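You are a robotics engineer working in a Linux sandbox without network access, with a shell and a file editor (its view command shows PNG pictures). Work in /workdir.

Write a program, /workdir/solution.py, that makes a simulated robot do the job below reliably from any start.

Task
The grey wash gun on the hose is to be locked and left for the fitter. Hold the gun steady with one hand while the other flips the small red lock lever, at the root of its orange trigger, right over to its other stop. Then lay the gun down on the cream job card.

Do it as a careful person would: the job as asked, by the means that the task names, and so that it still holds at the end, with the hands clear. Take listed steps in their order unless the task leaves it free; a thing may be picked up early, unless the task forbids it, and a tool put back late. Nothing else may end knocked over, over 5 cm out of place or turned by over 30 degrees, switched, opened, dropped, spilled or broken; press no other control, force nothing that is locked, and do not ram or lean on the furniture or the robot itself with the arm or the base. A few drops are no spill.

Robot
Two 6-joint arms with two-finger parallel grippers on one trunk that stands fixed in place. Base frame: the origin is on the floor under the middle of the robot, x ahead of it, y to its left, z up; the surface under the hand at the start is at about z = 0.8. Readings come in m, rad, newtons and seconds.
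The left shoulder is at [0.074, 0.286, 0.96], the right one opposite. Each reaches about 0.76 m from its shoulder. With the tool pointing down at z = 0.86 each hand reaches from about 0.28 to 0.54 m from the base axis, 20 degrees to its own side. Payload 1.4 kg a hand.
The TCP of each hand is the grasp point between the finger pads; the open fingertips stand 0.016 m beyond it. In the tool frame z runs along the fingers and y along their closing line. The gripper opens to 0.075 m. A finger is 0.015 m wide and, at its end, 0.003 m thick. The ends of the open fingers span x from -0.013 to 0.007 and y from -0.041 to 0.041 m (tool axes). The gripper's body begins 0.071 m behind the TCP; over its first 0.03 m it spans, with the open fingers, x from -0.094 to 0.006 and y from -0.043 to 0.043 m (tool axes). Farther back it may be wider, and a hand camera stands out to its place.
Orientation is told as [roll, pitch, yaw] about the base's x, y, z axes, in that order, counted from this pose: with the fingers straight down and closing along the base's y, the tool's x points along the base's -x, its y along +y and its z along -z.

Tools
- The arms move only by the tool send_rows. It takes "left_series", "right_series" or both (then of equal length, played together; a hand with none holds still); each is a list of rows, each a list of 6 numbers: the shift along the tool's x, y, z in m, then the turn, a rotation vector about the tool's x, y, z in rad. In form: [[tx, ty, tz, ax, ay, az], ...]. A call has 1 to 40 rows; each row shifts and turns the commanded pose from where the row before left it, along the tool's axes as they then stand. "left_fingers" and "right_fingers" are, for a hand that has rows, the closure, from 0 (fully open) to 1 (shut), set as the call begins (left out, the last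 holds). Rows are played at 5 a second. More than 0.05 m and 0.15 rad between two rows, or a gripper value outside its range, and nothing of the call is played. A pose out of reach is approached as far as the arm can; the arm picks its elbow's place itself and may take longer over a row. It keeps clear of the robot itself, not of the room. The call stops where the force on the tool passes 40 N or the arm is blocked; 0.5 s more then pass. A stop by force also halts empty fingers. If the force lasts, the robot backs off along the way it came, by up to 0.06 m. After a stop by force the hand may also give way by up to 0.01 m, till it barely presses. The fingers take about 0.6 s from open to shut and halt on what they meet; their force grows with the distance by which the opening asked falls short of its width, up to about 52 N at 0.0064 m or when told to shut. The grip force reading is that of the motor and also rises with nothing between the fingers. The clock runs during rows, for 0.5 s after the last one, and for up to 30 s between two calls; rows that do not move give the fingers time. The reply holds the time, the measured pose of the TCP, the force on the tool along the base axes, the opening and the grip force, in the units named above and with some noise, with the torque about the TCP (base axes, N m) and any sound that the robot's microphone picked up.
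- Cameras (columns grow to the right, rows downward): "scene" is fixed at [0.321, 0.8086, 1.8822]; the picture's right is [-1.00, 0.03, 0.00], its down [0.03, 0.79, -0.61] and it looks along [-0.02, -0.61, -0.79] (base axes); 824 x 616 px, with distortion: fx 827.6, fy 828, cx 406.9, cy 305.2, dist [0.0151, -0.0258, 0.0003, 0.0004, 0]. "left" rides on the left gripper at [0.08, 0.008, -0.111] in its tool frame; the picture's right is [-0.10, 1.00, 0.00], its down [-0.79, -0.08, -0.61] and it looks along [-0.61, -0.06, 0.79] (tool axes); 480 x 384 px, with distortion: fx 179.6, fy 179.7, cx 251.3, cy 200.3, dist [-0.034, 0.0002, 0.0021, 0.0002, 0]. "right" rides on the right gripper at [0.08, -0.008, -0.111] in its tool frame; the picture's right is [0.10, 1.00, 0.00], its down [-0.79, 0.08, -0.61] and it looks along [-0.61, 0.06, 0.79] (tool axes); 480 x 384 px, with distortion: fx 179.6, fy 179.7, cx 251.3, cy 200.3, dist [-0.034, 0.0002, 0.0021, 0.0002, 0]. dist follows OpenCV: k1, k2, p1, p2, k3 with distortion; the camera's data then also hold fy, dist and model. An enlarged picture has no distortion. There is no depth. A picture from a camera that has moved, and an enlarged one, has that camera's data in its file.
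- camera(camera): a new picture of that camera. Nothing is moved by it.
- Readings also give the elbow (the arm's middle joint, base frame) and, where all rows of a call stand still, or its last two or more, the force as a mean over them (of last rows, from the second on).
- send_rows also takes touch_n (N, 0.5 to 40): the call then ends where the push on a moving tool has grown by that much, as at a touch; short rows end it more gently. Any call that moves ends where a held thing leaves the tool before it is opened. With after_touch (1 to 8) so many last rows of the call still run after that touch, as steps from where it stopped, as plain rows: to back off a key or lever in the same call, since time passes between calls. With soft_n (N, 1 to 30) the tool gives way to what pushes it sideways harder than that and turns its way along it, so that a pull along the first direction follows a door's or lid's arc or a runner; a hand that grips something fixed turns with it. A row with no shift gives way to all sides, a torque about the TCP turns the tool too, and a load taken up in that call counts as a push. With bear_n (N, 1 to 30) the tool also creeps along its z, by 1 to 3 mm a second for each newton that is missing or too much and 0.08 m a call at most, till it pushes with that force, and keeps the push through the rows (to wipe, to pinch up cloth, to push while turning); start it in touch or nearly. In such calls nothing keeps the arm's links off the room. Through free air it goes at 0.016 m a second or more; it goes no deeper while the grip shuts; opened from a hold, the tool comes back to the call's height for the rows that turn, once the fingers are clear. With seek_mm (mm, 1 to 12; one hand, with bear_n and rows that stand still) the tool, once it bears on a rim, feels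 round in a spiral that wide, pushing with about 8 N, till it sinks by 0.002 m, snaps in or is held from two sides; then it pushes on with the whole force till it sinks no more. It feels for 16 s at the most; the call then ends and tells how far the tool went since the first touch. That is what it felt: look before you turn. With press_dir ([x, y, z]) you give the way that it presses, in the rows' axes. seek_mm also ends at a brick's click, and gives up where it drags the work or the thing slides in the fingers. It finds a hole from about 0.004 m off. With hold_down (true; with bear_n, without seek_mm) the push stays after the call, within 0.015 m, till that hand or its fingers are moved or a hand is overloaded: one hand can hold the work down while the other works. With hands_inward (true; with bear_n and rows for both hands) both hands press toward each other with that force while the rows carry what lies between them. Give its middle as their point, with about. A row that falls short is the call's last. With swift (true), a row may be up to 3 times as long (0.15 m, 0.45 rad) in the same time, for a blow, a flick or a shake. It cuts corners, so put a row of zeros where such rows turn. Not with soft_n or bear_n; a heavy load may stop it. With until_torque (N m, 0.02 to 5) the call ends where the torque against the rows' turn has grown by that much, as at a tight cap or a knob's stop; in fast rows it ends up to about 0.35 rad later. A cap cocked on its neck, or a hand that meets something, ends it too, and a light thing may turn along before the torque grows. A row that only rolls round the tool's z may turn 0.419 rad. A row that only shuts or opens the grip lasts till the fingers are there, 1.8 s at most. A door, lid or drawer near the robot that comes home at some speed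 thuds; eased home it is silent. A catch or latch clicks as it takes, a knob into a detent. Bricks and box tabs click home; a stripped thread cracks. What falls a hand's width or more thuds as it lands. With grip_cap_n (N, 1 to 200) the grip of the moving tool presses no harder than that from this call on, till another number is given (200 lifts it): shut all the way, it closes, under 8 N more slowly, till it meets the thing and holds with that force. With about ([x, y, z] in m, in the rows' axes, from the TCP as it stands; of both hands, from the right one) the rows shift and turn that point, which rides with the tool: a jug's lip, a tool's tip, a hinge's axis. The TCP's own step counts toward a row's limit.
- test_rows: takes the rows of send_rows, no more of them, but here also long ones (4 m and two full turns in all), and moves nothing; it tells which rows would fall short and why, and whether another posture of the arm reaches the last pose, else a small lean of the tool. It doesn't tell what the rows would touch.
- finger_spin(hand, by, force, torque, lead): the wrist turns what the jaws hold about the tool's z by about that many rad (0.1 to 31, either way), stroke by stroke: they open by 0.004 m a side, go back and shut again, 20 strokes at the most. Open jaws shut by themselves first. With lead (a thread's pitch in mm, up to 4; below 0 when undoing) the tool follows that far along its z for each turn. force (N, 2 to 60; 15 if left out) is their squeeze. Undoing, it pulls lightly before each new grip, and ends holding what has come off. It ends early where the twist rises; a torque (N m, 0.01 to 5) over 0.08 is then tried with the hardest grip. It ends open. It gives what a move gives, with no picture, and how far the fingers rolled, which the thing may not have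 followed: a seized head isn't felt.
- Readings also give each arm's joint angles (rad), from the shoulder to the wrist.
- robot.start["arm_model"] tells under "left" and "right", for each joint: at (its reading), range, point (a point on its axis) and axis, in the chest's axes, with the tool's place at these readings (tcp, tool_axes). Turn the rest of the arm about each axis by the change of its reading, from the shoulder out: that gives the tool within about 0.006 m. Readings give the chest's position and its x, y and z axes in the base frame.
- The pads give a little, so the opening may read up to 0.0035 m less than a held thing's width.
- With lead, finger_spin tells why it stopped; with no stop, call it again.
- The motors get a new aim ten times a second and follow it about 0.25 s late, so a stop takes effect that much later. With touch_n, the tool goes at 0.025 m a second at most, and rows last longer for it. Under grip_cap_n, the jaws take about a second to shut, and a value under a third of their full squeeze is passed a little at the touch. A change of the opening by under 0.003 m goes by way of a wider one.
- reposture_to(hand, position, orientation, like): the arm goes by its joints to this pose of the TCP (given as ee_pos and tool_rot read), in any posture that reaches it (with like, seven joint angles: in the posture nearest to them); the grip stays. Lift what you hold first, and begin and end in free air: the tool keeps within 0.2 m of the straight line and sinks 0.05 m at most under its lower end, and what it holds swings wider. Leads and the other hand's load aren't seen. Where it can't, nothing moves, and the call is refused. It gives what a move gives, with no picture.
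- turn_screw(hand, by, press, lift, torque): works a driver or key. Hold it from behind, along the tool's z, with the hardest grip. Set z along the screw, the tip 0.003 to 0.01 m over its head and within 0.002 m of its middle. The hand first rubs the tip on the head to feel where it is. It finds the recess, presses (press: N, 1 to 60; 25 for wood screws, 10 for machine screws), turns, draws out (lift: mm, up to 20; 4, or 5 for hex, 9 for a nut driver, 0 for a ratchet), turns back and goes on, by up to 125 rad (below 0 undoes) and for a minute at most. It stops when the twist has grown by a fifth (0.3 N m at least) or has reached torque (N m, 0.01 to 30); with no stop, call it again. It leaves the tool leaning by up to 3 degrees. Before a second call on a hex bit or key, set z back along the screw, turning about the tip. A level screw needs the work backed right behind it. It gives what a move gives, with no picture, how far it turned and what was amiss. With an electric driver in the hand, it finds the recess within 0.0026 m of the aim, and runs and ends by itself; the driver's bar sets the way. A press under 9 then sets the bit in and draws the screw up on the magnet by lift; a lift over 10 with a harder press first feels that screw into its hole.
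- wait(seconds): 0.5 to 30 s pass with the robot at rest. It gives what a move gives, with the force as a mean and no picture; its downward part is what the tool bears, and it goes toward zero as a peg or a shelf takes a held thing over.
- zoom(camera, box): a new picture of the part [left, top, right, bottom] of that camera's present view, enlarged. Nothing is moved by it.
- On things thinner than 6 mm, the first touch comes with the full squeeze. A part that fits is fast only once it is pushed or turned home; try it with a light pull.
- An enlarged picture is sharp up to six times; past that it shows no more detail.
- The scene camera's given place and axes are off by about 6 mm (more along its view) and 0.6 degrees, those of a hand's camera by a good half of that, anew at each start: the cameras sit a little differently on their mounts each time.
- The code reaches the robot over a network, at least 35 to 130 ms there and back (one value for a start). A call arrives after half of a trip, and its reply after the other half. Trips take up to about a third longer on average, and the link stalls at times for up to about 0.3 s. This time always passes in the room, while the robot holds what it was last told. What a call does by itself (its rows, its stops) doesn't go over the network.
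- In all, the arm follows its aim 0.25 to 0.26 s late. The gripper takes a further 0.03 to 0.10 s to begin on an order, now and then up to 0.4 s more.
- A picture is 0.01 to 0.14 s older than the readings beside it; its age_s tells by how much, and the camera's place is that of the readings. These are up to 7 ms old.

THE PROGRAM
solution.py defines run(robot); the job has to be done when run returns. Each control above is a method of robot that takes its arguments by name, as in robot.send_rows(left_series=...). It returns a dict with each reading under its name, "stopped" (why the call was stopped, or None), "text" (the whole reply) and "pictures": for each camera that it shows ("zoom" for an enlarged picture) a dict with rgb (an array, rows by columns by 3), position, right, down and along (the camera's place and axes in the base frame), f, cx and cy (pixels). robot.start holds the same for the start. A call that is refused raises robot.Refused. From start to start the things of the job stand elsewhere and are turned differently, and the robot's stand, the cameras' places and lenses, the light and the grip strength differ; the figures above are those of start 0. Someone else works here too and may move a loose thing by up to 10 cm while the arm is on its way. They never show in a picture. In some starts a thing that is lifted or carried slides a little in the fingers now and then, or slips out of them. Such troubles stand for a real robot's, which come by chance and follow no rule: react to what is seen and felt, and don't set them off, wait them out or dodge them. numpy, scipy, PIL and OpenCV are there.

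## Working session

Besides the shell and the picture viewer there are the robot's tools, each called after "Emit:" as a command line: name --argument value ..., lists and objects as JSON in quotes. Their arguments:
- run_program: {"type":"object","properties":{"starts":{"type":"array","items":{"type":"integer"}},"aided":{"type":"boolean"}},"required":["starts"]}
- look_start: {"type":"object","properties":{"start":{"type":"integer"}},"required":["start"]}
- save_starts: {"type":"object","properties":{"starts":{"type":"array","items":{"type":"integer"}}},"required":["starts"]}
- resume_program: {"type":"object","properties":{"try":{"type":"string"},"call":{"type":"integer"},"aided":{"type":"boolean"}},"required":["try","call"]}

Start 0 reads:
clock: 0.0
left_ee_pos: [0.2676, 0.0481, 0.9818]
left_tool_rot: [-0.011, 0.002, -0.001]
left_wrist_force: [0.5, 0.2, 0.4]
left_moment: [0.0, -0.03, 0.0]
left_gripper_width: 0.0749
left_grasp_force: 0.0
left_joint angles: [0.782, 0.318, 0.0, 1.449, 1.368, 1.562, 0.78]
left_elbow: [0.1324, 0.228, 1.2108]
right_ee_pos: [0.3409, -0.2009, 0.9805]
right_tool_rot: [-0.004, -0.005, -0.002]
right_wrist_force: [0.2, -0.1, 0.4]
right_moment: [0.02, 0.02, 0.01]
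right_gripper_width: 0.0751
right_grasp_force: 0.1
right_joint angles: [0.298, 0.255, 0.0, 1.532, 1.349, 1.576, 0.3]
right_elbow: [0.1421, -0.2738, 1.2156]
chest position: [-0.0001, 0.0, 0.9601]
chest axes: [[1.0, -0.0002, 0.0], [0.0002, 1.0, 0.0], [0.0, 0.0, 1.0]]
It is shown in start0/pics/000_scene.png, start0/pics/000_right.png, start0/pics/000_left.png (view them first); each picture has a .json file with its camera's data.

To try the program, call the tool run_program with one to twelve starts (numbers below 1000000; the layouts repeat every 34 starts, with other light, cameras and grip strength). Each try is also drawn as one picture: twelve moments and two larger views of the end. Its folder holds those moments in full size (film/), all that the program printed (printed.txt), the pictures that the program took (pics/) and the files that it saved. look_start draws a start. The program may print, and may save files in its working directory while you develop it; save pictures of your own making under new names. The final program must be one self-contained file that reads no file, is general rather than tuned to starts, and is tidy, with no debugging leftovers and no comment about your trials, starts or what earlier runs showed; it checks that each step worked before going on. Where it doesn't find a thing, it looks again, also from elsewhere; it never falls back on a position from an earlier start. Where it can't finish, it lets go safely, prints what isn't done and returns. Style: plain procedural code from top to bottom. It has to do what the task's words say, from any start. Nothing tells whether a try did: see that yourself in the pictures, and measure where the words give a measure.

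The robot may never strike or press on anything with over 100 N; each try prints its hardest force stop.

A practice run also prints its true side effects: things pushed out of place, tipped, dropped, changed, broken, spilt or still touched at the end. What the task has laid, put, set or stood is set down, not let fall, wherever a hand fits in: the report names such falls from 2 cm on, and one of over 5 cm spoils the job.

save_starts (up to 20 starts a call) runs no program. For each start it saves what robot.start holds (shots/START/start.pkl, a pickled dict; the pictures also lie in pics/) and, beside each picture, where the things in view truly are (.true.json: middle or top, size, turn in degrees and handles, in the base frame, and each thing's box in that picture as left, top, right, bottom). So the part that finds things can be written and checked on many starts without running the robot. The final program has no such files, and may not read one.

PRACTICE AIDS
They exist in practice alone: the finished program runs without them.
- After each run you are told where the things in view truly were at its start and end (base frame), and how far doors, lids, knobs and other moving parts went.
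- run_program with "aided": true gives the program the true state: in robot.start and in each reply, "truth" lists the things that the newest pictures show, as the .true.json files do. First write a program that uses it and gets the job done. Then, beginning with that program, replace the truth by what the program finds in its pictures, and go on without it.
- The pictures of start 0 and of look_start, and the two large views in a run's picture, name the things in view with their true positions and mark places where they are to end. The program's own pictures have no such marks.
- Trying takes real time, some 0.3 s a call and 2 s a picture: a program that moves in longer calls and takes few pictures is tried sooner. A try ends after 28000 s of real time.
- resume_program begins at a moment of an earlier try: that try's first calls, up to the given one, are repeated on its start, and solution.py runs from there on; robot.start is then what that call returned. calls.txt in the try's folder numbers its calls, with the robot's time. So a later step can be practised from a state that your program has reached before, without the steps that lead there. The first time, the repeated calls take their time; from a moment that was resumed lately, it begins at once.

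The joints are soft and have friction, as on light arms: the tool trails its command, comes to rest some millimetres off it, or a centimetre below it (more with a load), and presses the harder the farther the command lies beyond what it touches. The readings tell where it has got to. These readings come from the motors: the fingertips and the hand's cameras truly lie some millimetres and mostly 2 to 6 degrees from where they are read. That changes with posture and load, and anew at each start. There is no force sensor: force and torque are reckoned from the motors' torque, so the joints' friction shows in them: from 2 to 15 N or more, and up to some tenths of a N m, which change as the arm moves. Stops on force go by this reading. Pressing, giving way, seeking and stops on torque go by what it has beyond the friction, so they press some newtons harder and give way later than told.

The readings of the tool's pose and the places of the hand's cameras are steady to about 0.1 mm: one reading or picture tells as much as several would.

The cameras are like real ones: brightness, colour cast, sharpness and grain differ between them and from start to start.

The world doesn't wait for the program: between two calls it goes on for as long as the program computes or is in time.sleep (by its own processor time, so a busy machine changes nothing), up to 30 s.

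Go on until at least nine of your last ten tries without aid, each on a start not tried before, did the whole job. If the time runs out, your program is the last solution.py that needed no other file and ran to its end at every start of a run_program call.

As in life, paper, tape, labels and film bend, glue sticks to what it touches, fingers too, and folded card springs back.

```bash
cd /workdir; ls -laR . | head -50; cat start0/pics/*.json; nproc; free -g
```

```text
.:
total 16
drwxr-xr-x  4 agent agent 4096 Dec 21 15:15 .
drwxr-xr-x 22 root  root  4096 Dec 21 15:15 ..
drwxr-xr-x  2 agent agent 4096 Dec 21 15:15 pics
drwxr-xr-x  3 agent agent 4096 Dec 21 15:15 start0

./pics:
total 8
drwxr-xr-x 2 agent agent 4096 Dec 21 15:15 .
drwxr-xr-x 4 agent agent 4096 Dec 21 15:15 ..

./start0:
total 12
drwxr-xr-x 3 agent agent 4096 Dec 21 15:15 .
drwxr-xr-x 4 agent agent 4096 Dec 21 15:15 ..
drwxr-xr-x 2 agent agent 4096 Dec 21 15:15 pics

./start0/pics:
total 1048
drwxr-xr-x 2 agent agent   4096 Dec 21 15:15 .
drwxr-xr-x 3 agent agent   4096 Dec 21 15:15 ..
-rw-r--r-- 1 agent agent    275 Jan  1  1970 000_left.json
-rw-r--r-- 1 agent agent 223480 Jan  1  1970 000_left.png
-rw-r--r-- 1 agent agent    274 Jan  1  1970 000_right.json
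-rw-r--r-- 1 agent agent 216659 Jan  1  1970 000_right.png
-rw-r--r-- 1 agent agent    274 Jan  1  1970 000_scene.json
-rw-r--r-- 1 agent agent 607264 Jan  1  1970 000_scene.png
{"position": [0.1875, 0.0578, 1.0918], "right": [0.0978, 0.9951, -0.0122], "down": [0.7883, -0.07, 0.6113], "along": [0.6074, -0.0694, -0.7914], "f": 179.6, "cx": 251.3, "cy": 200.3, "fy": 179.7, "dist": [-0.034, 0.0002, 0.0021, 0.0002, 0], "model": "radial", "age_s": 0.045}{"position": [0.2594, -0.2092, 1.0908], "right": [-0.0973, 0.9953, -0.0048], "down": [0.784, 0.0797, 0.6156], "along": [0.613, 0.0561, -0.788], "f": 179.6, "cx": 251.3, "cy": 200.3, "fy": 179.7, "dist": [-0.034, 0.0002, 0.0021, 0.0002, 0], "model": "radial", "age_s": 0.015}{"position": [0.321, 0.8086, 1.8822], "right": [-0.9995, 0.0319, 0.0], "down": [0.0254, 0.7933, -0.6084], "along": [-0.0194, -0.608, -0.7937], "f": 827.6, "cx": 406.9, "cy": 305.2, "fy": 828.0, "dist": [0.0151, -0.0258, 0.0003, 0.0004, 0], "model": "radial", "age_s": 0.035}2
               total        used        free      shared  buff/cache   available
Mem:               3           0           3           0           0           3
Swap:              0           0           0
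```

View /workdir/start0/pics/000_scene.png

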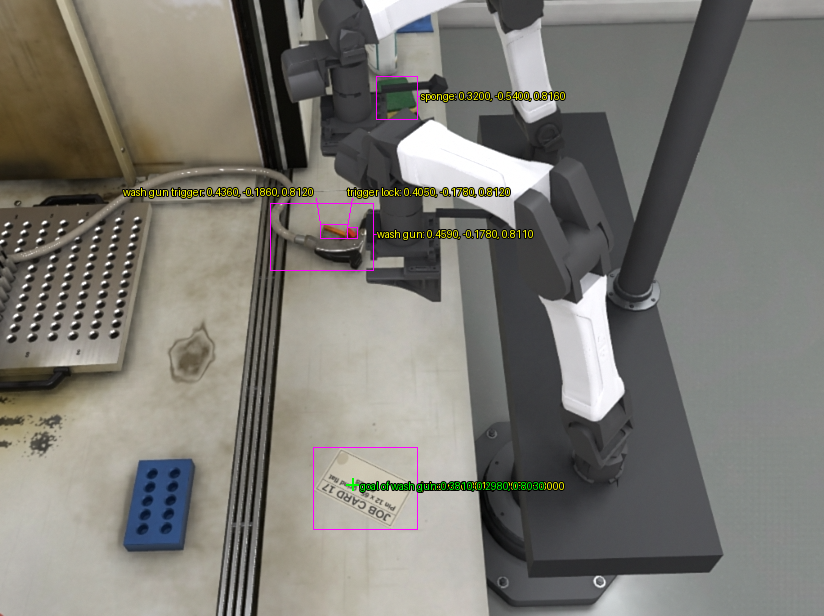

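View /workdir/start0/pics/000_right.png

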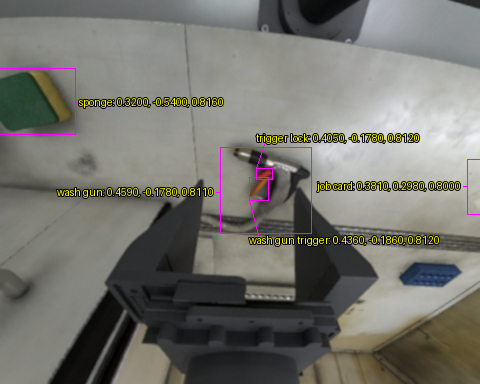

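View /workdir/start0/pics/000_left.png

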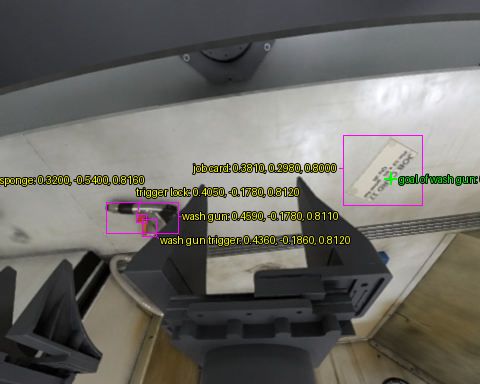

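Emit:
save_starts --starts '[0,1,2,3,4,5,6,7,8,9,10,11,12,13,14,15,16,17,18,19]'

```text
shots/0: start.pkl, pics/000_scene.true.json, pics/000_right.true.json, pics/000_left.true.json
shots/1: start.pkl, pics/000_scene.true.json, pics/000_right.true.json, pics/000_left.true.json
shots/2: start.pkl, pics/000_scene.true.json, pics/000_right.true.json, pics/000_left.true.json
shots/3: start.pkl, pics/000_scene.true.json, pics/000_right.true.json, pics/000_left.true.json
shots/4: start.pkl, pics/000_scene.true.json, pics/000_right.true.json, pics/000_left.true.json
shots/5: start.pkl, pics/000_scene.true.json, pics/000_right.true.json, pics/000_left.true.json
shots/6: start.pkl, pics/000_scene.true.json, pics/000_right.true.json, pics/000_left.true.json
shots/7: start.pkl, pics/000_scene.true.json, pics/000_right.true.json, pics/000_left.true.json
shots/8: start.pkl, pics/000_scene.true.json, pics/000_right.true.json, pics/000_left.true.json
shots/9: start.pkl, pics/000_scene.true.json, pics/000_right.true.json, pics/000_left.true.json
shots/10: start.pkl, pics/000_scene.true.json, pics/000_right.true.json, pics/000_left.true.json
shots/11: start.pkl, pics/000_scene.true.json, pics/000_right.true.json, pics/000_left.true.json
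shots/12: start.pkl, pics/000_scene.true.json, pics/000_right.true.json, pics/000_left.true.json
shots/13: start.pkl, pics/000_scene.true.json, pics/000_right.true.json, pics/000_left.true.json
shots/14: start.pkl, pics/000_scene.true.json, pics/000_right.true.json, pics/000_left.true.json
shots/15: start.pkl, pics/000_scene.true.json, pics/000_right.true.json, pics/000_left.true.json
shots/16: start.pkl, pics/000_scene.true.json, pics/000_right.true.json, pics/000_left.true.json
shots/17: start.pkl, pics/000_scene.true.json, pics/000_right.true.json, pics/000_left.true.json
shots/18: start.pkl, pics/000_scene.true.json, pics/000_right.true.json, pics/000_left.true.json
shots/19: start.pkl, pics/000_scene.true.json, pics/000_right.true.json, pics/000_left.true.json
```

```bash
cd /workdir; ls shots/0 shots/0/pics; cat shots/0/pics/000_scene.true.json; echo; python3 -c "
import pickle
d=pickle.load(open('shots/0/start.pkl','rb'))
for k,v in d.items():
    if k=='pictures':
        for c,p in v.items(): print(c,{a:(b if a!='rgb' else b.shape) for a,b in p.items()})
    else: print(k,v)
"; python3 --version; pip list 2>/dev/null
```

```text
shots/0:
pics
start.pkl

shots/0/pics:
000_left.json
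000_left.png
000_left.true.json
000_right.json
000_right.png
000_right.true.json
000_scene.json
000_scene.png
000_scene.true.json
{"time_s": 0.0, "things": [{"name": "wash gun", "centre": [0.459, -0.178, 0.811], "size": [0.024, 0.168, 0.191], "yaw": -120.0, "tilt": 90, "foot_top_z": [0.798, 0.825], "box": [270, 203, 373, 270]}, {"name": "trigger lock", "centre": [0.405, -0.178, 0.812], "handles": [[0.412, -0.188, 0.812]], "moves": "turns", "axis": [0.01, 0.01, 1.0], "pivot": [0.399, -0.169, 0.812], "now": 0.0, "shut_open": [0.0, 30.0], "box": [347, 227, 357, 238]}, {"name": "job card", "centre": [0.381, 0.298, 0.8], "size": [0.127, 0.076, 0.0], "yaw": -29.0, "tilt": 0, "foot_top_z": [0.8, 0.8], "box": [313, 447, 417, 529]}, {"name": "wash gun trigger", "centre": [0.436, -0.186, 0.812], "handles": [[0.446, -0.197, 0.812]], "moves": "turns", "axis": [0.01, 0.01, 1.0], "pivot": [0.415, -0.174, 0.812], "now": -0.0, "shut_open": [0.0, 14.0], "box": [320, 224, 347, 238]}, {"name": "sponge", "centre": [0.32, -0.54, 0.816], "corners": [[0.358, -0.578, 0.803], [0.34, -0.49, 0.803], [0.281, -0.502, 0.803], [0.3, -0.59, 0.829]], "top_z": 0.832, "box": [376, 76, 417, 119]}]}
stopped None
text clock: 0.0
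left_ee_pos: [0.2676, 0.0481, 0.9818]
left_tool_rot: [-0.011, 0.002, -0.001]
left_wrist_force: [0.5, 0.2, 0.4]
left_moment: [0.0, -0.03, 0.0]
left_gripper_width: 0.0749
left_grasp_force: 0.0
left_joint angles: [0.782, 0.318, 0.0, 1.449, 1.368, 1.562, 0.78]
left_elbow: [0.1324, 0.228, 1.2108]
right_ee_pos: [0.3409, -0.2009, 0.9805]
right_tool_rot: [-0.004, -0.005, -0.002]
right_wrist_force: [0.2, -0.1, 0.4]
right_moment: [0.02, 0.02, 0.01]
right_gripper_width: 0.0751
right_grasp_force: 0.1
right_joint angles: [0.298, 0.255, 0.0, 1.532, 1.349, 1.576, 0.3]
right_elbow: [0.1421, -0.2738, 1.2156]
chest position: [-0.0001, 0.0, 0.9601]
chest axes: [[1.0, -0.0002, 0.0], [0.0002, 1.0, 0.0], [0.0, 0.0, 1.0]]
clock 0.0
left_ee_pos [0.2676, 0.0481, 0.9818]
left_tool_rot [-0.011, 0.002, -0.001]
left_wrist_force [0.5, 0.2, 0.4]
left_moment [0.0, -0.03, 0.0]
left_gripper_width 0.0749
left_grasp_force 0.0
left_joint angles [0.782, 0.318, 0.0, 1.449, 1.368, 1.562, 0.78]
left_elbow [0.1324, 0.228, 1.2108]
right_ee_pos [0.3409, -0.2009, 0.9805]
right_tool_rot [-0.004, -0.005, -0.002]
right_wrist_force [0.2, -0.1, 0.4]
right_moment [0.02, 0.02, 0.01]
right_gripper_width 0.0751
right_grasp_force 0.1
right_joint angles [0.298, 0.255, 0.0, 1.532, 1.349, 1.576, 0.3]
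right_elbow [0.1421, -0.2738, 1.2156]
chest position [-0.0001, 0.0, 0.9601]
chest axes [[1.0, -0.0002, 0.0], [0.0002, 1.0, 0.0], [0.0, 0.0, 1.0]]
scene {'position': array([0.321 , 0.8086, 1.8822]), 'right': array([-0.9995,  0.0319,  0.    ]), 'down': array([ 0.0254,  0.7933, -0.6084]), 'along': array([-0.0194, -0.608 , -0.7937]), 'f': 827.6, 'cx': 406.9, 'cy': 305.2, 'fy': 828.0, 'dist': array([ 0.0151, -0.0258,  0.0003,  0.0004,  0.    ]), 'model': 'radial', 'age_s': 0.035, 'rgb': (616, 824, 3)}
right {'position': array([ 0.2594, -0.2092,  1.0908]), 'right': array([-0.0973,  0.9953, -0.0048]), 'down': array([0.784 , 0.0797, 0.6156]), 'along': array([ 0.613 ,  0.0561, -0.788 ]), 'f': 179.6, 'cx': 251.3, 'cy': 200.3, 'fy': 179.7, 'dist': array([-0.034 ,  0.0002,  0.0021,  0.0002,  0.    ]), 'model': 'radial', 'age_s': 0.015, 'rgb': (384, 480, 3)}
left {'position': array([0.1875, 0.0578, 1.0918]), 'right': array([ 0.0978,  0.9951, -0.0122]), 'down': array([ 0.7883, -0.07  ,  0.6113]), 'along': array([ 0.6074, -0.0694, -0.7914]), 'f': 179.6, 'cx': 251.3, 'cy': 200.3, 'fy': 179.7, 'dist': array([-0.034 ,  0.0002,  0.0021,  0.0002,  0.    ]), 'model': 'radial', 'age_s': 0.045, 'rgb': (384, 480, 3)}
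arm_model {'left': {'at': [0.78121, 0.31748, 0.0, 1.44915, 1.36834, 1.56155, 0.77981], 'range': [[-2.58309, 3.01942], [-1.53589, 2.05949], [0.0, 0.0], [0.03491, 3.05433], [-1.53589, 1.53589], [0.03491, 3.10669], [-2.05949, 2.05949]], 'point': [[0.06, 0.3, -0.0409], [0.0742, 0.2859, 0.0], [0.0742, 0.2859, 0.0], [0.1327, 0.2279, 0.2508], [0.3116, 0.0504, 0.262], [0.34, 0.0223, 0.1883], [0.3119, 0.0497, 0.1527]], 'axis': [[0.0, 0.0, -1.0], [0.7041, 0.7101, 0.0], [0.0, 0.0, 0.0], [0.7041, 0.7101, 0.0], [0.7041, 0.7101, 0.0], [0.71, -0.7041, 0.0067], [0.0018, 0.0113, 0.9999]], 'slides': [False, False, False, False, False, False, False], 'tcp': [0.2677, 0.0483, 0.0218], 'tool_axes': [[-1.0, 0.0014, 0.0018], [0.0013, 0.9999, -0.0113], [-0.0018, -0.0113, -0.9999]]}, 'right': {'at': [0.2988, 0.25569, 0.0, 1.5331, 1.34879, 1.57603, 0.29985], 'range': [[-2.58309, 3.01942], [-1.53589, 2.05949], [0.0, 0.0], [0.03491, 3.05433], [-1.53589, 1.53589], [0.03491, 3.10669], [-2.05949, 2.05949]], 'point': [[0.06, -0.3, -0.0409], [0.0791, -0.2941, 0.0], [0.0791, -0.2941, 0.0], [0.1429, -0.2744, 0.2554], [0.3839, -0.2002, 0.261], [0.422, -0.1885, 0.1872], [0.3844, -0.2003, 0.1517]], 'axis': [[0.0, 0.0, 1.0], [-0.2943, 0.9557, 0.0], [0.0, 0.0, 0.0], [-0.2943, 0.9557, 0.0], [-0.2943, 0.9557, 0.0], [-0.9557, -0.2943, -0.004], [0.0053, -0.0038, -1.0]], 'slides': [False, False, False, False, False, False, False], 'tcp': [0.3411, -0.2008, 0.0205], 'tool_axes': [[-1.0, 0.0011, -0.0053], [0.0011, 1.0, -0.0038], [0.0053, -0.0038, -1.0]]}}
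Python 3.13.15
```

Emit:
save_starts --starts '[20,21,22,23,24,25,26,27,28,29,30,31,32,33]'

```text
shots/20: start.pkl, pics/000_scene.true.json, pics/000_right.true.json, pics/000_left.true.json
shots/21: start.pkl, pics/000_scene.true.json, pics/000_right.true.json, pics/000_left.true.json
shots/22: start.pkl, pics/000_scene.true.json, pics/000_right.true.json, pics/000_left.true.json
shots/23: start.pkl, pics/000_scene.true.json, pics/000_right.true.json, pics/000_left.true.json
shots/24: start.pkl, pics/000_scene.true.json, pics/000_right.true.json, pics/000_left.true.json
shots/25: start.pkl, pics/000_scene.true.json, pics/000_right.true.json, pics/000_left.true.json
shots/26: start.pkl, pics/000_scene.true.json, pics/000_right.true.json, pics/000_left.true.json
shots/27: start.pkl, pics/000_scene.true.json, pics/000_right.true.json, pics/000_left.true.json
shots/28: start.pkl, pics/000_scene.true.json, pics/000_right.true.json, pics/000_left.true.json
shots/29: start.pkl, pics/000_scene.true.json, pics/000_right.true.json, pics/000_left.true.json
shots/30: start.pkl, pics/000_scene.true.json, pics/000_right.true.json, pics/000_left.true.json
shots/31: start.pkl, pics/000_scene.true.json, pics/000_right.true.json, pics/000_left.true.json
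shots/32: start.pkl, pics/000_scene.true.json, pics/000_right.true.json, pics/000_left.true.json
shots/33: start.pkl, pics/000_scene.true.json, pics/000_right.true.json, pics/000_left.true.json
```

```bash
cd /workdir; cat > summ.py <<'E'
import json,pickle,sys,numpy as np
for s in range(34):
    try: T=json.load(open(f'shots/{s}/pics/000_scene.true.json'))['things']
    except: continue
    for c in ('left','right'):
        for t in json.load(open(f'shots/{s}/pics/000_{c}.true.json'))['things']:
            if t['name'] not in [x['name'] for x in T]: T.append(t)
    d=pickle.load(open(f'shots/{s}/start.pkl','rb'))
    D={t['name']:t for t in T}
    g=D.get('wash gun');l=D.get('trigger lock');c=D.get('job card');tr=D.get('wash gun trigger')
    print(s,'gun',g['centre'],g['size'],g['yaw'],g['tilt'],'lock',l and (l['pivot'],l['handles'],l['axis'],l['now'],l['shut_open']),'card',c and (c['centre'],c['size'],c['yaw']),[n for n in D if n not in('wash gun','trigger lock','job card','wash gun trigger')])
    print('     ',d['left_ee_pos'],d['right_ee_pos'],d['chest position'],d['pictures']['scene']['position'])
E
python3 summ.py
```

```text
0 gun [0.459, -0.178, 0.811] [0.024, 0.168, 0.191] -120.0 90 lock ([0.399, -0.169, 0.812], [[0.412, -0.188, 0.812]], [0.01, 0.01, 1.0], 0.0, [0.0, 30.0]) card ([0.381, 0.298, 0.8], [0.127, 0.076, 0.0], -29.0) ['sponge']
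      [0.2676, 0.0481, 0.9818] [0.3409, -0.2009, 0.9805] [-0.0001, 0.0, 0.9601] [0.321  0.8086 1.8822]
1 gun [0.559, -0.128, 0.811] [0.024, 0.168, 0.191] -120.0 90 lock ([0.499, -0.119, 0.812], [[0.512, -0.138, 0.812]], [0.01, 0.01, 1.0], 0.0, [0.0, 30.0]) card ([0.483, 0.361, 0.8], [0.127, 0.076, 0.0], 100.0) ['spray bottle trigger', 'sponge', 'spray bottle']
      [0.3028, 0.1382, 0.9809] [0.2523, -0.4739, 1.0019] [0.0001, -0.0002, 0.9599] [0.7619 0.5733 1.6068]
2 gun [0.509, -0.128, 0.811] [0.024, 0.168, 0.191] -120.0 90 lock ([0.449, -0.119, 0.812], [[0.462, -0.138, 0.812]], [0.01, 0.01, 1.0], 0.0, [0.0, 30.0]) card ([0.505, 0.274, 0.8], [0.127, 0.076, 0.0], 18.0) ['sponge']
      [0.2654, 0.0599, 0.9809] [0.2857, -0.1702, 1.0237] [0.0001, -0.0, 0.9599] [0.9552 0.0918 1.5504]
3 gun [0.509, -0.128, 0.811] [0.024, 0.168, 0.191] -120.0 90 lock ([0.449, -0.119, 0.812], [[0.462, -0.138, 0.812]], [0.01, 0.01, 1.0], 0.0, [0.0, 30.0]) card ([0.45, 0.095, 0.8], [0.127, 0.076, 0.0], -153.0) ['sponge']
      [0.2701, 0.0446, 0.9809] [0.2802, -0.1812, 1.0145] [0.0, 0.0001, 0.9601] [ 0.9683 -0.1505  1.437 ]
4 gun [0.509, -0.128, 0.811] [0.024, 0.168, 0.191] -120.0 90 lock ([0.449, -0.119, 0.812], [[0.462, -0.138, 0.812]], [0.01, 0.01, 1.0], 0.0, [0.0, 30.0]) card ([0.414, 0.137, 0.8], [0.127, 0.076, 0.0], -141.0) ['sponge', 'spray bottle']
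      [0.3154, 0.1063, 0.9813] [0.3396, -0.2538, 1.0022] [-0.0, 0.0001, 0.9599] [0.7785 0.2093 1.5718]
5 gun [0.459, -0.078, 0.811] [0.024, 0.168, 0.191] -120.0 90 lock ([0.399, -0.069, 0.812], [[0.412, -0.088, 0.812]], [0.01, 0.01, 1.0], 0.0, [0.0, 30.0]) card ([0.464, 0.201, 0.8], [0.127, 0.076, 0.0], 91.0) ['sponge', 'spray bottle']
      [0.301, 0.1411, 0.9807] [0.3015, -0.1406, 0.9805] [-0.0002, -0.0002, 0.96] [0.8007 0.2089 1.5634]
6 gun [0.509, -0.128, 0.811] [0.024, 0.168, 0.191] -120.0 90 lock ([0.449, -0.119, 0.812], [[0.462, -0.138, 0.812]], [0.01, 0.01, 1.0], 0.0, [0.0, 30.0]) card ([0.488, 0.093, 0.8], [0.127, 0.076, 0.0], 29.0) ['sponge']
      [0.2605, 0.0809, 0.9801] [0.2831, -0.1783, 1.0098] [0.0, -0.0001, 0.9599] [ 0.8678 -0.0719  1.5459]
7 gun [0.509, -0.178, 0.811] [0.024, 0.168, 0.191] -120.0 90 lock ([0.449, -0.169, 0.812], [[0.462, -0.188, 0.812]], [0.01, 0.01, 1.0], 0.0, [0.0, 30.0]) card ([0.481, 0.179, 0.8], [0.127, 0.076, 0.0], -73.0) ['sponge']
      [0.2625, 0.0722, 0.981] [0.3398, -0.1992, 0.9803] [0.0001, 0.0001, 0.96] [ 1.0266 -0.1299  1.4444]
8 gun [0.509, -0.128, 0.811] [0.024, 0.168, 0.191] -120.0 90 lock ([0.449, -0.119, 0.812], [[0.462, -0.138, 0.812]], [0.01, 0.01, 1.0], 0.0, [0.0, 30.0]) card ([0.385, 0.273, 0.8], [0.127, 0.076, 0.0], -167.0) ['sponge']
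      [0.2609, 0.077, 0.9808] [0.2938, -0.1582, 1.0034] [0.0001, -0.0, 0.9599] [1.0027 0.0394 1.4901]
9 gun [0.459, -0.128, 0.811] [0.024, 0.168, 0.191] -120.0 90 lock ([0.399, -0.119, 0.812], [[0.412, -0.138, 0.812]], [0.01, 0.01, 1.0], 0.0, [0.0, 30.0]) card ([0.453, 0.138, 0.8], [0.127, 0.076, 0.0], 25.0) ['sponge']
      [0.2714, 0.0367, 0.9812] [0.2959, -0.1534, 0.9807] [-0.0, 0.0001, 0.9599] [0.9038 0.0778 1.4817]
10 gun [0.509, -0.178, 0.811] [0.024, 0.168, 0.191] -120.0 90 lock ([0.449, -0.169, 0.812], [[0.462, -0.188, 0.812]], [0.01, 0.01, 1.0], 0.0, [0.0, 30.0]) card ([0.482, 0.222, 0.8], [0.127, 0.076, 0.0], 73.0) ['sponge', 'spray bottle']
      [0.2688, 0.0491, 0.9809] [0.3032, -0.2523, 0.9801] [0.0001, 0.0, 0.9602] [0.6749 0.4296 1.6037]
11 gun [0.509, -0.128, 0.811] [0.024, 0.168, 0.191] -120.0 90 lock ([0.449, -0.119, 0.812], [[0.462, -0.138, 0.812]], [0.01, 0.01, 1.0], 0.0, [0.0, 30.0]) card ([0.454, 0.051, 0.8], [0.127, 0.076, 0.0], 46.0) ['sponge', 'spray bottle']
      [0.262, 0.0807, 0.9804] [0.332, -0.2141, 0.9806] [0.0001, -0.0001, 0.96] [1.0307 0.0301 1.3397]
12 gun [0.509, -0.078, 0.811] [0.024, 0.168, 0.191] -120.0 90 lock ([0.449, -0.069, 0.812], [[0.462, -0.088, 0.812]], [0.01, 0.01, 1.0], 0.0, [0.0, 30.0]) card ([0.491, 0.353, 0.8], [0.127, 0.076, 0.0], 178.0) ['spray bottle trigger', 'sponge', 'spray bottle', 'rag']
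      [0.3035, 0.1368, 1.0211] [0.2657, -0.46, 0.978] [0.0001, 0.0, 0.9601] [1.073  0.3517 1.4288]
13 gun [0.459, -0.128, 0.811] [0.024, 0.168, 0.191] -120.0 90 lock ([0.399, -0.119, 0.812], [[0.412, -0.138, 0.812]], [0.01, 0.01, 1.0], 0.0, [0.0, 30.0]) card ([0.393, 0.121, 0.8], [0.127, 0.076, 0.0], 77.0) ['sponge', 'spray bottle']
      [0.2682, 0.0536, 0.9809] [0.3088, -0.2455, 1.0107] [0.0001, 0.0001, 0.9601] [ 0.8303 -0.0075  1.5376]
14 gun [0.459, -0.078, 0.811] [0.024, 0.168, 0.191] -120.0 90 lock ([0.399, -0.069, 0.812], [[0.412, -0.088, 0.812]], [0.01, 0.01, 1.0], 0.0, [0.0, 30.0]) card ([0.471, 0.339, 0.8], [0.127, 0.076, 0.0], -69.0) ['sponge', 'spray bottle trigger']
      [0.2918, 0.1657, 0.9803] [0.3041, -0.1368, 0.9806] [0.0, -0.0, 0.96] [0.7686 0.5075 1.5546]
15 gun [0.509, -0.178, 0.811] [0.024, 0.168, 0.191] -120.0 90 lock ([0.449, -0.169, 0.812], [[0.462, -0.188, 0.812]], [0.01, 0.01, 1.0], 0.0, [0.0, 30.0]) card ([0.502, 0.016, 0.8], [0.127, 0.076, 0.0], 35.0) ['sponge', 'spray bottle']
      [0.2727, 0.0216, 0.9813] [0.3141, -0.2995, 0.98] [0.0001, -0.0001, 0.9599] [ 1.0138 -0.0701  1.3647]
16 gun [0.509, -0.128, 0.811] [0.024, 0.168, 0.191] -120.0 90 lock ([0.449, -0.119, 0.812], [[0.462, -0.138, 0.812]], [0.01, 0.01, 1.0], 0.0, [0.0, 30.0]) card ([0.416, 0.19, 0.8], [0.127, 0.076, 0.0], -10.0) ['sponge']
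      [0.2651, 0.0624, 0.9811] [0.2779, -0.1847, 1.0175] [0.0001, 0.0, 0.96] [ 1.0293 -0.0945  1.3992]
17 gun [0.509, -0.078, 0.811] [0.024, 0.168, 0.191] -120.0 90 lock ([0.449, -0.069, 0.812], [[0.462, -0.088, 0.812]], [0.01, 0.01, 1.0], 0.0, [0.0, 30.0]) card ([0.417, 0.156, 0.8], [0.127, 0.076, 0.0], 152.0) ['sponge', 'spray bottle']
      [0.3092, 0.1227, 0.9808] [0.2931, -0.1583, 1.0005] [-0.0, 0.0001, 0.96] [1.0556 0.1071 1.3197]
18 gun [0.459, -0.078, 0.811] [0.024, 0.168, 0.191] -120.0 90 lock ([0.399, -0.069, 0.812], [[0.412, -0.088, 0.812]], [0.01, 0.01, 1.0], 0.0, [0.0, 30.0]) card ([0.386, 0.2, 0.8], [0.127, 0.076, 0.0], 134.0) ['sponge']
      [0.2615, 0.0756, 1.0226] [0.3037, -0.1365, 1.0043] [-0.0001, 0.0001, 0.96] [0.9014 0.0617 1.4997]
19 gun [0.459, -0.128, 0.811] [0.024, 0.168, 0.191] -120.0 90 lock ([0.399, -0.119, 0.812], [[0.412, -0.138, 0.812]], [0.01, 0.01, 1.0], 0.0, [0.0, 30.0]) card ([0.359, 0.196, 0.8], [0.127, 0.076, 0.0], 161.0) ['spray bottle trigger', 'sponge', 'spray bottle', 'rag']
      [0.263, 0.073, 0.9805] [0.2352, -0.4889, 0.9833] [0.0001, -0.0001, 0.9599] [1.0095 0.208  1.3817]
20 gun [0.459, -0.178, 0.811] [0.024, 0.168, 0.191] -120.0 90 lock ([0.399, -0.169, 0.812], [[0.412, -0.188, 0.812]], [0.01, 0.01, 1.0], 0.0, [0.0, 30.0]) card ([0.404, 0.164, 0.8], [0.127, 0.076, 0.0], -95.0) ['sponge', 'spray bottle']
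      [0.2698, 0.0295, 0.9832] [0.3562, -0.2457, 0.9805] [-0.0001, 0.0001, 0.9601] [ 0.8625 -0.0976  1.5592]
21 gun [0.509, -0.078, 0.811] [0.024, 0.168, 0.191] -120.0 90 lock ([0.449, -0.069, 0.812], [[0.462, -0.088, 0.812]], [0.01, 0.01, 1.0], 0.0, [0.0, 30.0]) card ([0.404, 0.234, 0.8], [0.127, 0.076, 0.0], -139.0) ['sponge', 'spray bottle']
      [0.3103, 0.1152, 0.9808] [0.2983, -0.1487, 0.9807] [0.0001, -0.0001, 0.9599] [0.8834 0.2216 1.5571]
22 gun [0.559, -0.128, 0.811] [0.024, 0.168, 0.191] -120.0 90 lock ([0.499, -0.119, 0.812], [[0.512, -0.138, 0.812]], [0.01, 0.01, 1.0], 0.0, [0.0, 30.0]) card ([0.547, 0.149, 0.8], [0.127, 0.076, 0.0], -84.0) ['spray bottle trigger', 'sponge', 'spray bottle']
      [0.3121, 0.1172, 0.981] [0.2381, -0.4882, 0.9994] [0.0002, -0.0, 0.9599] [ 0.1339 -0.6419  1.5781]
23 gun [0.509, -0.128, 0.811] [0.024, 0.168, 0.191] -120.0 90 lock ([0.449, -0.119, 0.812], [[0.462, -0.138, 0.812]], [0.01, 0.01, 1.0], 0.0, [0.0, 30.0]) card ([0.431, 0.226, 0.8], [0.127, 0.076, 0.0], -167.0) ['sponge', 'spray bottle']
      [0.2637, 0.0744, 0.9806] [0.3389, -0.2005, 0.9803] [-0.0002, -0.0001, 0.9599] [ 0.9931 -0.1011  1.4647]
24 gun [0.559, -0.128, 0.811] [0.024, 0.168, 0.191] -120.0 90 lock ([0.499, -0.119, 0.812], [[0.512, -0.138, 0.812]], [0.01, 0.01, 1.0], 0.0, [0.0, 30.0]) card ([0.525, 0.271, 0.8], [0.127, 0.076, 0.0], -17.0) ['sponge']
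      [0.3162, 0.1055, 0.9789] [0.2968, -0.1523, 1.007] [0.0, 0.0001, 0.9598] [1.0902 0.0557 1.457 ]
25 gun [0.509, -0.178, 0.811] [0.024, 0.168, 0.191] -120.0 90 lock ([0.449, -0.169, 0.812], [[0.462, -0.188, 0.812]], [0.01, 0.01, 1.0], 0.0, [0.0, 30.0]) card ([0.46, 0.202, 0.8], [0.127, 0.076, 0.0], -124.0) ['sponge']
      [0.2695, 0.0482, 0.9808] [0.33, -0.2157, 0.9805] [-0.0, -0.0001, 0.9598] [ 0.9101 -0.1949  1.5551]
26 gun [0.509, -0.128, 0.811] [0.024, 0.168, 0.191] -120.0 90 lock ([0.449, -0.119, 0.812], [[0.462, -0.138, 0.812]], [0.01, 0.01, 1.0], 0.0, [0.0, 30.0]) card ([0.5, 0.153, 0.8], [0.127, 0.076, 0.0], -92.0) ['sponge']
      [0.2615, 0.0756, 0.9809] [0.2829, -0.1769, 1.0119] [0.0001, 0.0001, 0.9602] [0.9262 0.1698 1.4984]
27 gun [0.459, -0.128, 0.811] [0.024, 0.168, 0.191] -120.0 90 lock ([0.399, -0.119, 0.812], [[0.412, -0.138, 0.812]], [0.01, 0.01, 1.0], 0.0, [0.0, 30.0]) card ([0.323, 0.288, 0.8], [0.127, 0.076, 0.0], -117.0) ['spray bottle trigger', 'sponge', 'spray bottle', 'rag']
      [0.2624, 0.0782, 0.9801] [0.2425, -0.4827, 0.9817] [0.0001, 0.0001, 0.9599] [1.0012 0.4999 1.8397]
28 gun [0.459, -0.078, 0.811] [0.024, 0.168, 0.191] -120.0 90 lock ([0.399, -0.069, 0.812], [[0.412, -0.088, 0.812]], [0.01, 0.01, 1.0], 0.0, [0.0, 30.0]) card ([0.459, 0.203, 0.8], [0.127, 0.076, 0.0], -142.0) ['sponge', 'spray bottle trigger', 'spray bottle']
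      [0.2994, 0.1453, 0.9805] [0.303, -0.14, 0.9807] [-0.0001, 0.0001, 0.9599] [0.9252 0.5288 1.7976]
29 gun [0.459, -0.178, 0.811] [0.024, 0.168, 0.191] -120.0 90 lock ([0.399, -0.169, 0.812], [[0.412, -0.188, 0.812]], [0.01, 0.01, 1.0], 0.0, [0.0, 30.0]) card ([0.468, 0.017, 0.8], [0.127, 0.076, 0.0], 81.0) ['sponge', 'spray bottle']
      [0.2716, 0.0315, 0.9814] [0.3217, -0.2992, 1.0264] [0.0, -0.0003, 0.9599] [0.7945 0.0285 1.5292]
30 gun [0.459, -0.128, 0.811] [0.024, 0.168, 0.191] -120.0 90 lock ([0.399, -0.119, 0.812], [[0.412, -0.138, 0.812]], [0.01, 0.01, 1.0], 0.0, [0.0, 30.0]) card ([0.36, 0.339, 0.8], [0.127, 0.076, 0.0], -44.0) ['sponge']
      [0.2667, 0.0626, 0.9807] [0.3007, -0.1416, 1.0102] [0.0002, 0.0, 0.9598] [1.0302 0.2239 1.4292]
31 gun [0.509, -0.178, 0.811] [0.024, 0.168, 0.191] -120.0 90 lock ([0.449, -0.169, 0.812], [[0.462, -0.188, 0.812]], [0.01, 0.01, 1.0], 0.0, [0.0, 30.0]) card ([0.395, 0.025, 0.8], [0.127, 0.076, 0.0], 89.0) ['sponge', 'spray bottle']
      [0.2737, 0.0116, 0.9815] [0.3189, -0.2982, 0.9804] [0.0, -0.0, 0.96] [0.9665 0.097  1.3919]
32 gun [0.509, -0.128, 0.811] [0.024, 0.168, 0.191] -120.0 90 lock ([0.449, -0.119, 0.812], [[0.462, -0.138, 0.812]], [0.01, 0.01, 1.0], 0.0, [0.0, 30.0]) card ([0.384, 0.081, 0.8], [0.127, 0.076, 0.0], 146.0) ['sponge', 'spray bottle']
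      [0.2601, 0.0783, 1.0273] [0.3381, -0.2023, 0.9806] [0.0001, 0.0, 0.9601] [1.0216 0.0736 1.3559]
33 gun [0.509, -0.078, 0.811] [0.024, 0.168, 0.191] -120.0 90 lock ([0.449, -0.069, 0.812], [[0.462, -0.088, 0.812]], [0.01, 0.01, 1.0], 0.0, [0.0, 30.0]) card ([0.461, 0.164, 0.8], [0.127, 0.076, 0.0], -167.0) ['sponge', 'spray bottle trigger']
      [0.3191, 0.0972, 0.9813] [0.3094, -0.1243, 0.9804] [0.0001, 0.0, 0.9598] [0.3847 0.9401 1.5695]
```

```bash
cd /workdir; cat > mont.py <<'E'
import sys,cv2,numpy as np
def mont(files,out,cols,scale=1.0,labels=None):
    ims=[]
    for i,f in enumerate(files):
        im=cv2.imread(f) if isinstance(f,str) else f
        im=cv2.resize(im,None,fx=scale,fy=scale,interpolation=cv2.INTER_AREA if scale<1 else cv2.INTER_CUBIC)
        if labels: cv2.putText(im,str(labels[i]),(4,16),cv2.FONT_HERSHEY_SIMPLEX,0.5,(0,255,255),1)
        ims.append(im)
    h=max(i.shape[0] for i in ims);w=max(i.shape[1] for i in ims)
    rows=(len(ims)+cols-1)//cols
    M=np.zeros((rows*h,cols*w,3),np.uint8)
    for k,im in enumerate(ims):
        r,c=divmod(k,cols);M[r*h:r*h+im.shape[0],c*w:c*w+im.shape[1]]=im
    cv2.imwrite(out,M)
if __name__=='__main__':
    mont(sys.argv[4:],sys.argv[1],int(sys.argv[2]),float(sys.argv[3]),[f[-30:] for f in sys.argv[4:]])
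E
mkdir -p v; python3 mont.py v/m1.png 3 0.75 shots/{1,2,3,4,5,12,19,22,33}/pics/000_scene.png
```

```text
(no output)
```

View /workdir/v/m1.png

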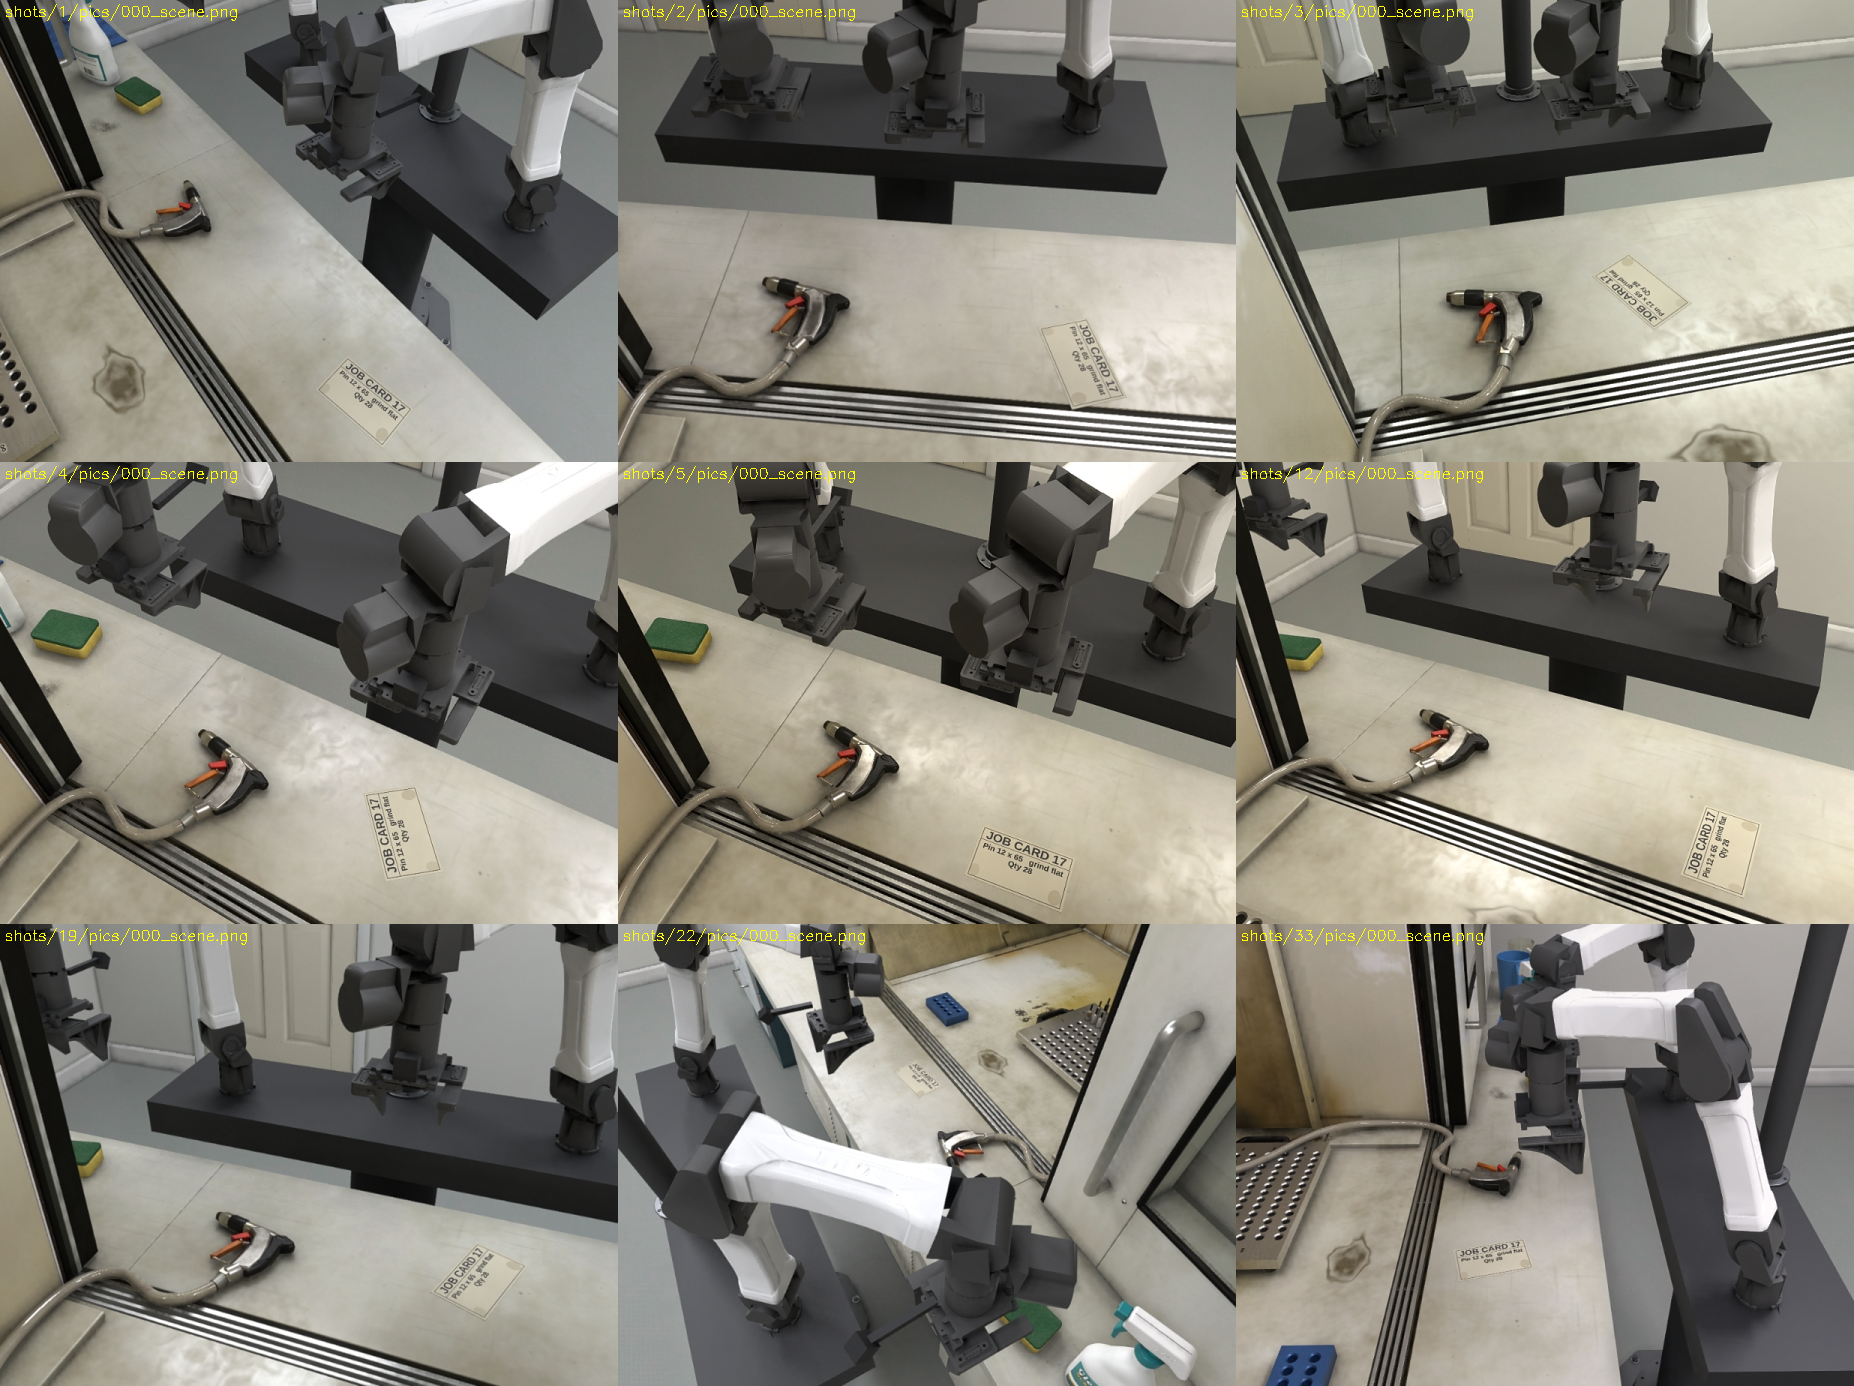

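```bash
cd /workdir; cat > solution.py <<'E'
import numpy as np
def proj(p,X):
    d=np.array(X)-p['position']
    z=d@p['along']
    return p['cx']+p['f']*(d@p['right'])/z, p['cy']+p['f']*(d@p['down'])/z
def run(robot):
    s=robot.start
    print(s.keys())
    T={t['name']:t for t in s['truth']} if isinstance(s['truth'],list) else s['truth']
    print(s['truth'])
    g=T['wash gun']['centre']; l=T['trigger lock']['centre']
    u,v=proj(s['pictures']['scene'],g)
    r=robot.zoom(camera='scene',box=[int(u-110),int(v-90),int(u+110),int(v+75)])
    print(r['text'], {k:(v if k!='rgb' else v.shape) for k,v in r['pictures']['zoom'].items()})
    u,v=proj(s['pictures']['scene'],l)
    r=robot.zoom(camera='scene',box=[int(u-48),int(v-36),int(u+48),int(v+36)])
    print(r['text'], {k:(v if k!='rgb' else v.shape) for k,v in r['pictures']['zoom'].items()})
    for c in ('right','left'):
        u,v=proj(s['pictures'][c],l)
        r=robot.zoom(camera=c,box=[int(u-60),int(v-48),int(u+60),int(v+48)])
        print(r['text'], {k:(v if k!='rgb' else v.shape) for k,v in r['pictures']['zoom'].items()})
        r=robot.zoom(camera=c,box=[120,130,380,340])
E
```

```text
(no output)
```

Emit:
run_program --starts '[9]' --aided true

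```text
start 9: the program ran to its end; ended at 1 s after 6 calls; force stops 0; side effects: none; picture: runs/003_start9/film.png
truly, at the start (base frame, m): wash gun middle [0.459, -0.128, 0.811], turned -120.0 degrees; trigger lock middle [0.405, -0.128, 0.812], turned to 0.0 degrees (shut 0.0, open 30.0); job card middle [0.453, 0.138, 0.8], turned 25.0 degrees; wash gun trigger middle [0.436, -0.136, 0.812], turned to -0.0 degrees (shut 0.0, open 14.0); sponge middle [0.32, -0.49, 0.816]
truly, at the end (base frame, m): wash gun middle [0.459, -0.128, 0.811], turned -120.0 degrees; trigger lock middle [0.405, -0.128, 0.812], turned to 0.0 degrees (shut 0.0, open 30.0); job card middle [0.453, 0.138, 0.8], turned 25.0 degrees; wash gun trigger middle [0.436, -0.136, 0.812], turned to -0.0 degrees (shut 0.0, open 14.0); sponge middle [0.32, -0.49, 0.816]
truly, parts that move: trigger lock turns from 0 (shut) to 30 (open) degrees: 0 at the start, 0 to 0 on the way, 0 at the end; wash gun trigger turns from 0 (shut) to 14 (open) degrees: -0 at the start, -0 to -0 on the way, -0 at the end
dict_keys(['stopped', 'text', 'clock', 'left_ee_pos', 'left_tool_rot', 'left_wrist_force', 'left_moment', 'left_gripper_width', 'left_grasp_force', 'left_joint angles', 'left_elbow', 'right_ee_pos', 'right_tool_rot', 'right_wrist_force', 'right_moment', 'right_gripper_width', 'right_grasp_force', 'right_joint angles', 'right_elbow', 'chest position', 'chest axes', 'truth', 'pictures', 'arm_model'])
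[{'name': 'wash gun', 'centre': [0.459, -0.128, 0.811], 'size': [0.024, 0.168, 0.191], 'yaw': -120.0, 'tilt': 90, 'foot_top_z': [0.798, 0.825]}, {'name': 'trigger lock', 'centre': [0.405, -0.128, 0.812], 'handles': [[0.412, -0.138, 0.812]], 'moves': 'turns', 'axis': [0.01, 0.01, 1.0], 'pivot': [0.399, -0.119, 0.812], 'now': 0.0, 'shut_open': [0.0, 30.0]}, {'name': 'job card', 'centre': [0.453, 0.138, 0.8], 'size': [0.127, 0.076, 0.0], 'yaw': 25.0, 'tilt': 0, 'foot_top_z': [0.8, 0.8]}, {'name': 'wash gun trigger', 'centre': [0.436, -0.136, 0.812], 'handles': [[0.446, -0.147, 0.812]], 'moves': 'turns', 'axis': [0.01, 0.01, 1.0], 'pivot': [0.415, -0.124, 0.812], 'now': -0.0, 'shut_open': [0.0, 14.0]}, {'name': 'sponge', 'centre': [0.32, -0.49, 0.816], 'corners': [[0.358, -0.528, 0.803], [0.34, -0.44, 0.803], [0.281, -0.452, 0.803], [0.3, -0.54, 0.829]], 'top_z': 0.832}]
3.72 times; it has an f, cx and cy of its own {'position': array([0.9038, 0.0778, 1.4817]), 'right': array([-0.1915,  0.9815,  0.    ]), 'down': array([ 0.6933,  0.1352, -0.7078]), 'along': array([-0.6948, -0.1355, -0.7064]), 'f': 3046.6, 'cx': 854.1, 'cy': -184.9, 'age_s': 0.098, 'rgb': (613, 824, 3)}
8.52 times; it has an f, cx and cy of its own {'position': array([0.9038, 0.0778, 1.4817]), 'right': array([-0.1915,  0.9815,  0.    ]), 'down': array([ 0.6933,  0.1352, -0.7078]), 'along': array([-0.6948, -0.1355, -0.7064]), 'f': 6977.7, 'cx': 1288.6, 'cy': -517.3, 'age_s': 0.069, 'rgb': (613, 824, 3)}
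3.96 times; it has an f, cx and cy of its own {'position': array([ 0.2166, -0.1618,  1.0912]), 'right': array([-0.0983,  0.9951,  0.0078]), 'down': array([0.7861, 0.0729, 0.6138]), 'along': array([ 0.6102,  0.0664, -0.7894]), 'f': 711.4, 'cx': 212.9, 'cy': 237.8, 'age_s': 0.023, 'rgb': (384, 480, 3)}
3.90 times; it has an f, cx and cy of its own {'position': array([0.1899, 0.0448, 1.0906]), 'right': array([ 0.0997,  0.9951, -0.0043]), 'down': array([ 0.7805, -0.0755,  0.6205]), 'along': array([ 0.6172, -0.0652, -0.7842]), 'f': 699.8, 'cx': 535.7, 'cy': 178.4, 'age_s': 0.043, 'rgb': (384, 480, 3)}
```

```bash
cd /workdir; ls -R runs/003_start9 | head -50; cat runs/003_start9/calls.txt; cd runs/003_start9/pics; python3 /workdir/mont.py /workdir/v/m1.png 2 1 001*.png 002*.png; python3 /workdir/mont.py /workdir/v/m2.png 2 1.5 003*.png 004*.png 005*.png 006*.png
```

```text
runs/003_start9:
calls.txt
film
film.png
pics
printed.txt
solution.py

runs/003_start9/film:
00_0s.png
01_0s.png
02_0s.png
03_0s.png
04_0s.png
05_0s.png
06_1s.png
07_1s.png
08_1s.png
09_1s.png
10_1s.png
11_1s.png

runs/003_start9/pics:
000_left.json
000_left.png
000_right.json
000_right.png
000_scene.json
000_scene.png
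001_zoom.json
001_zoom.png
002_zoom.json
002_zoom.png
003_zoom.json
003_zoom.png
004_zoom.json
004_zoom.png
005_zoom.json
005_zoom.png
006_zoom.json
006_zoom.png
1 0.1 s zoom
2 0.3 s zoom
3 0.5 s zoom
4 0.7 s zoom
5 0.8 s zoom
6 1.0 s zoom
```

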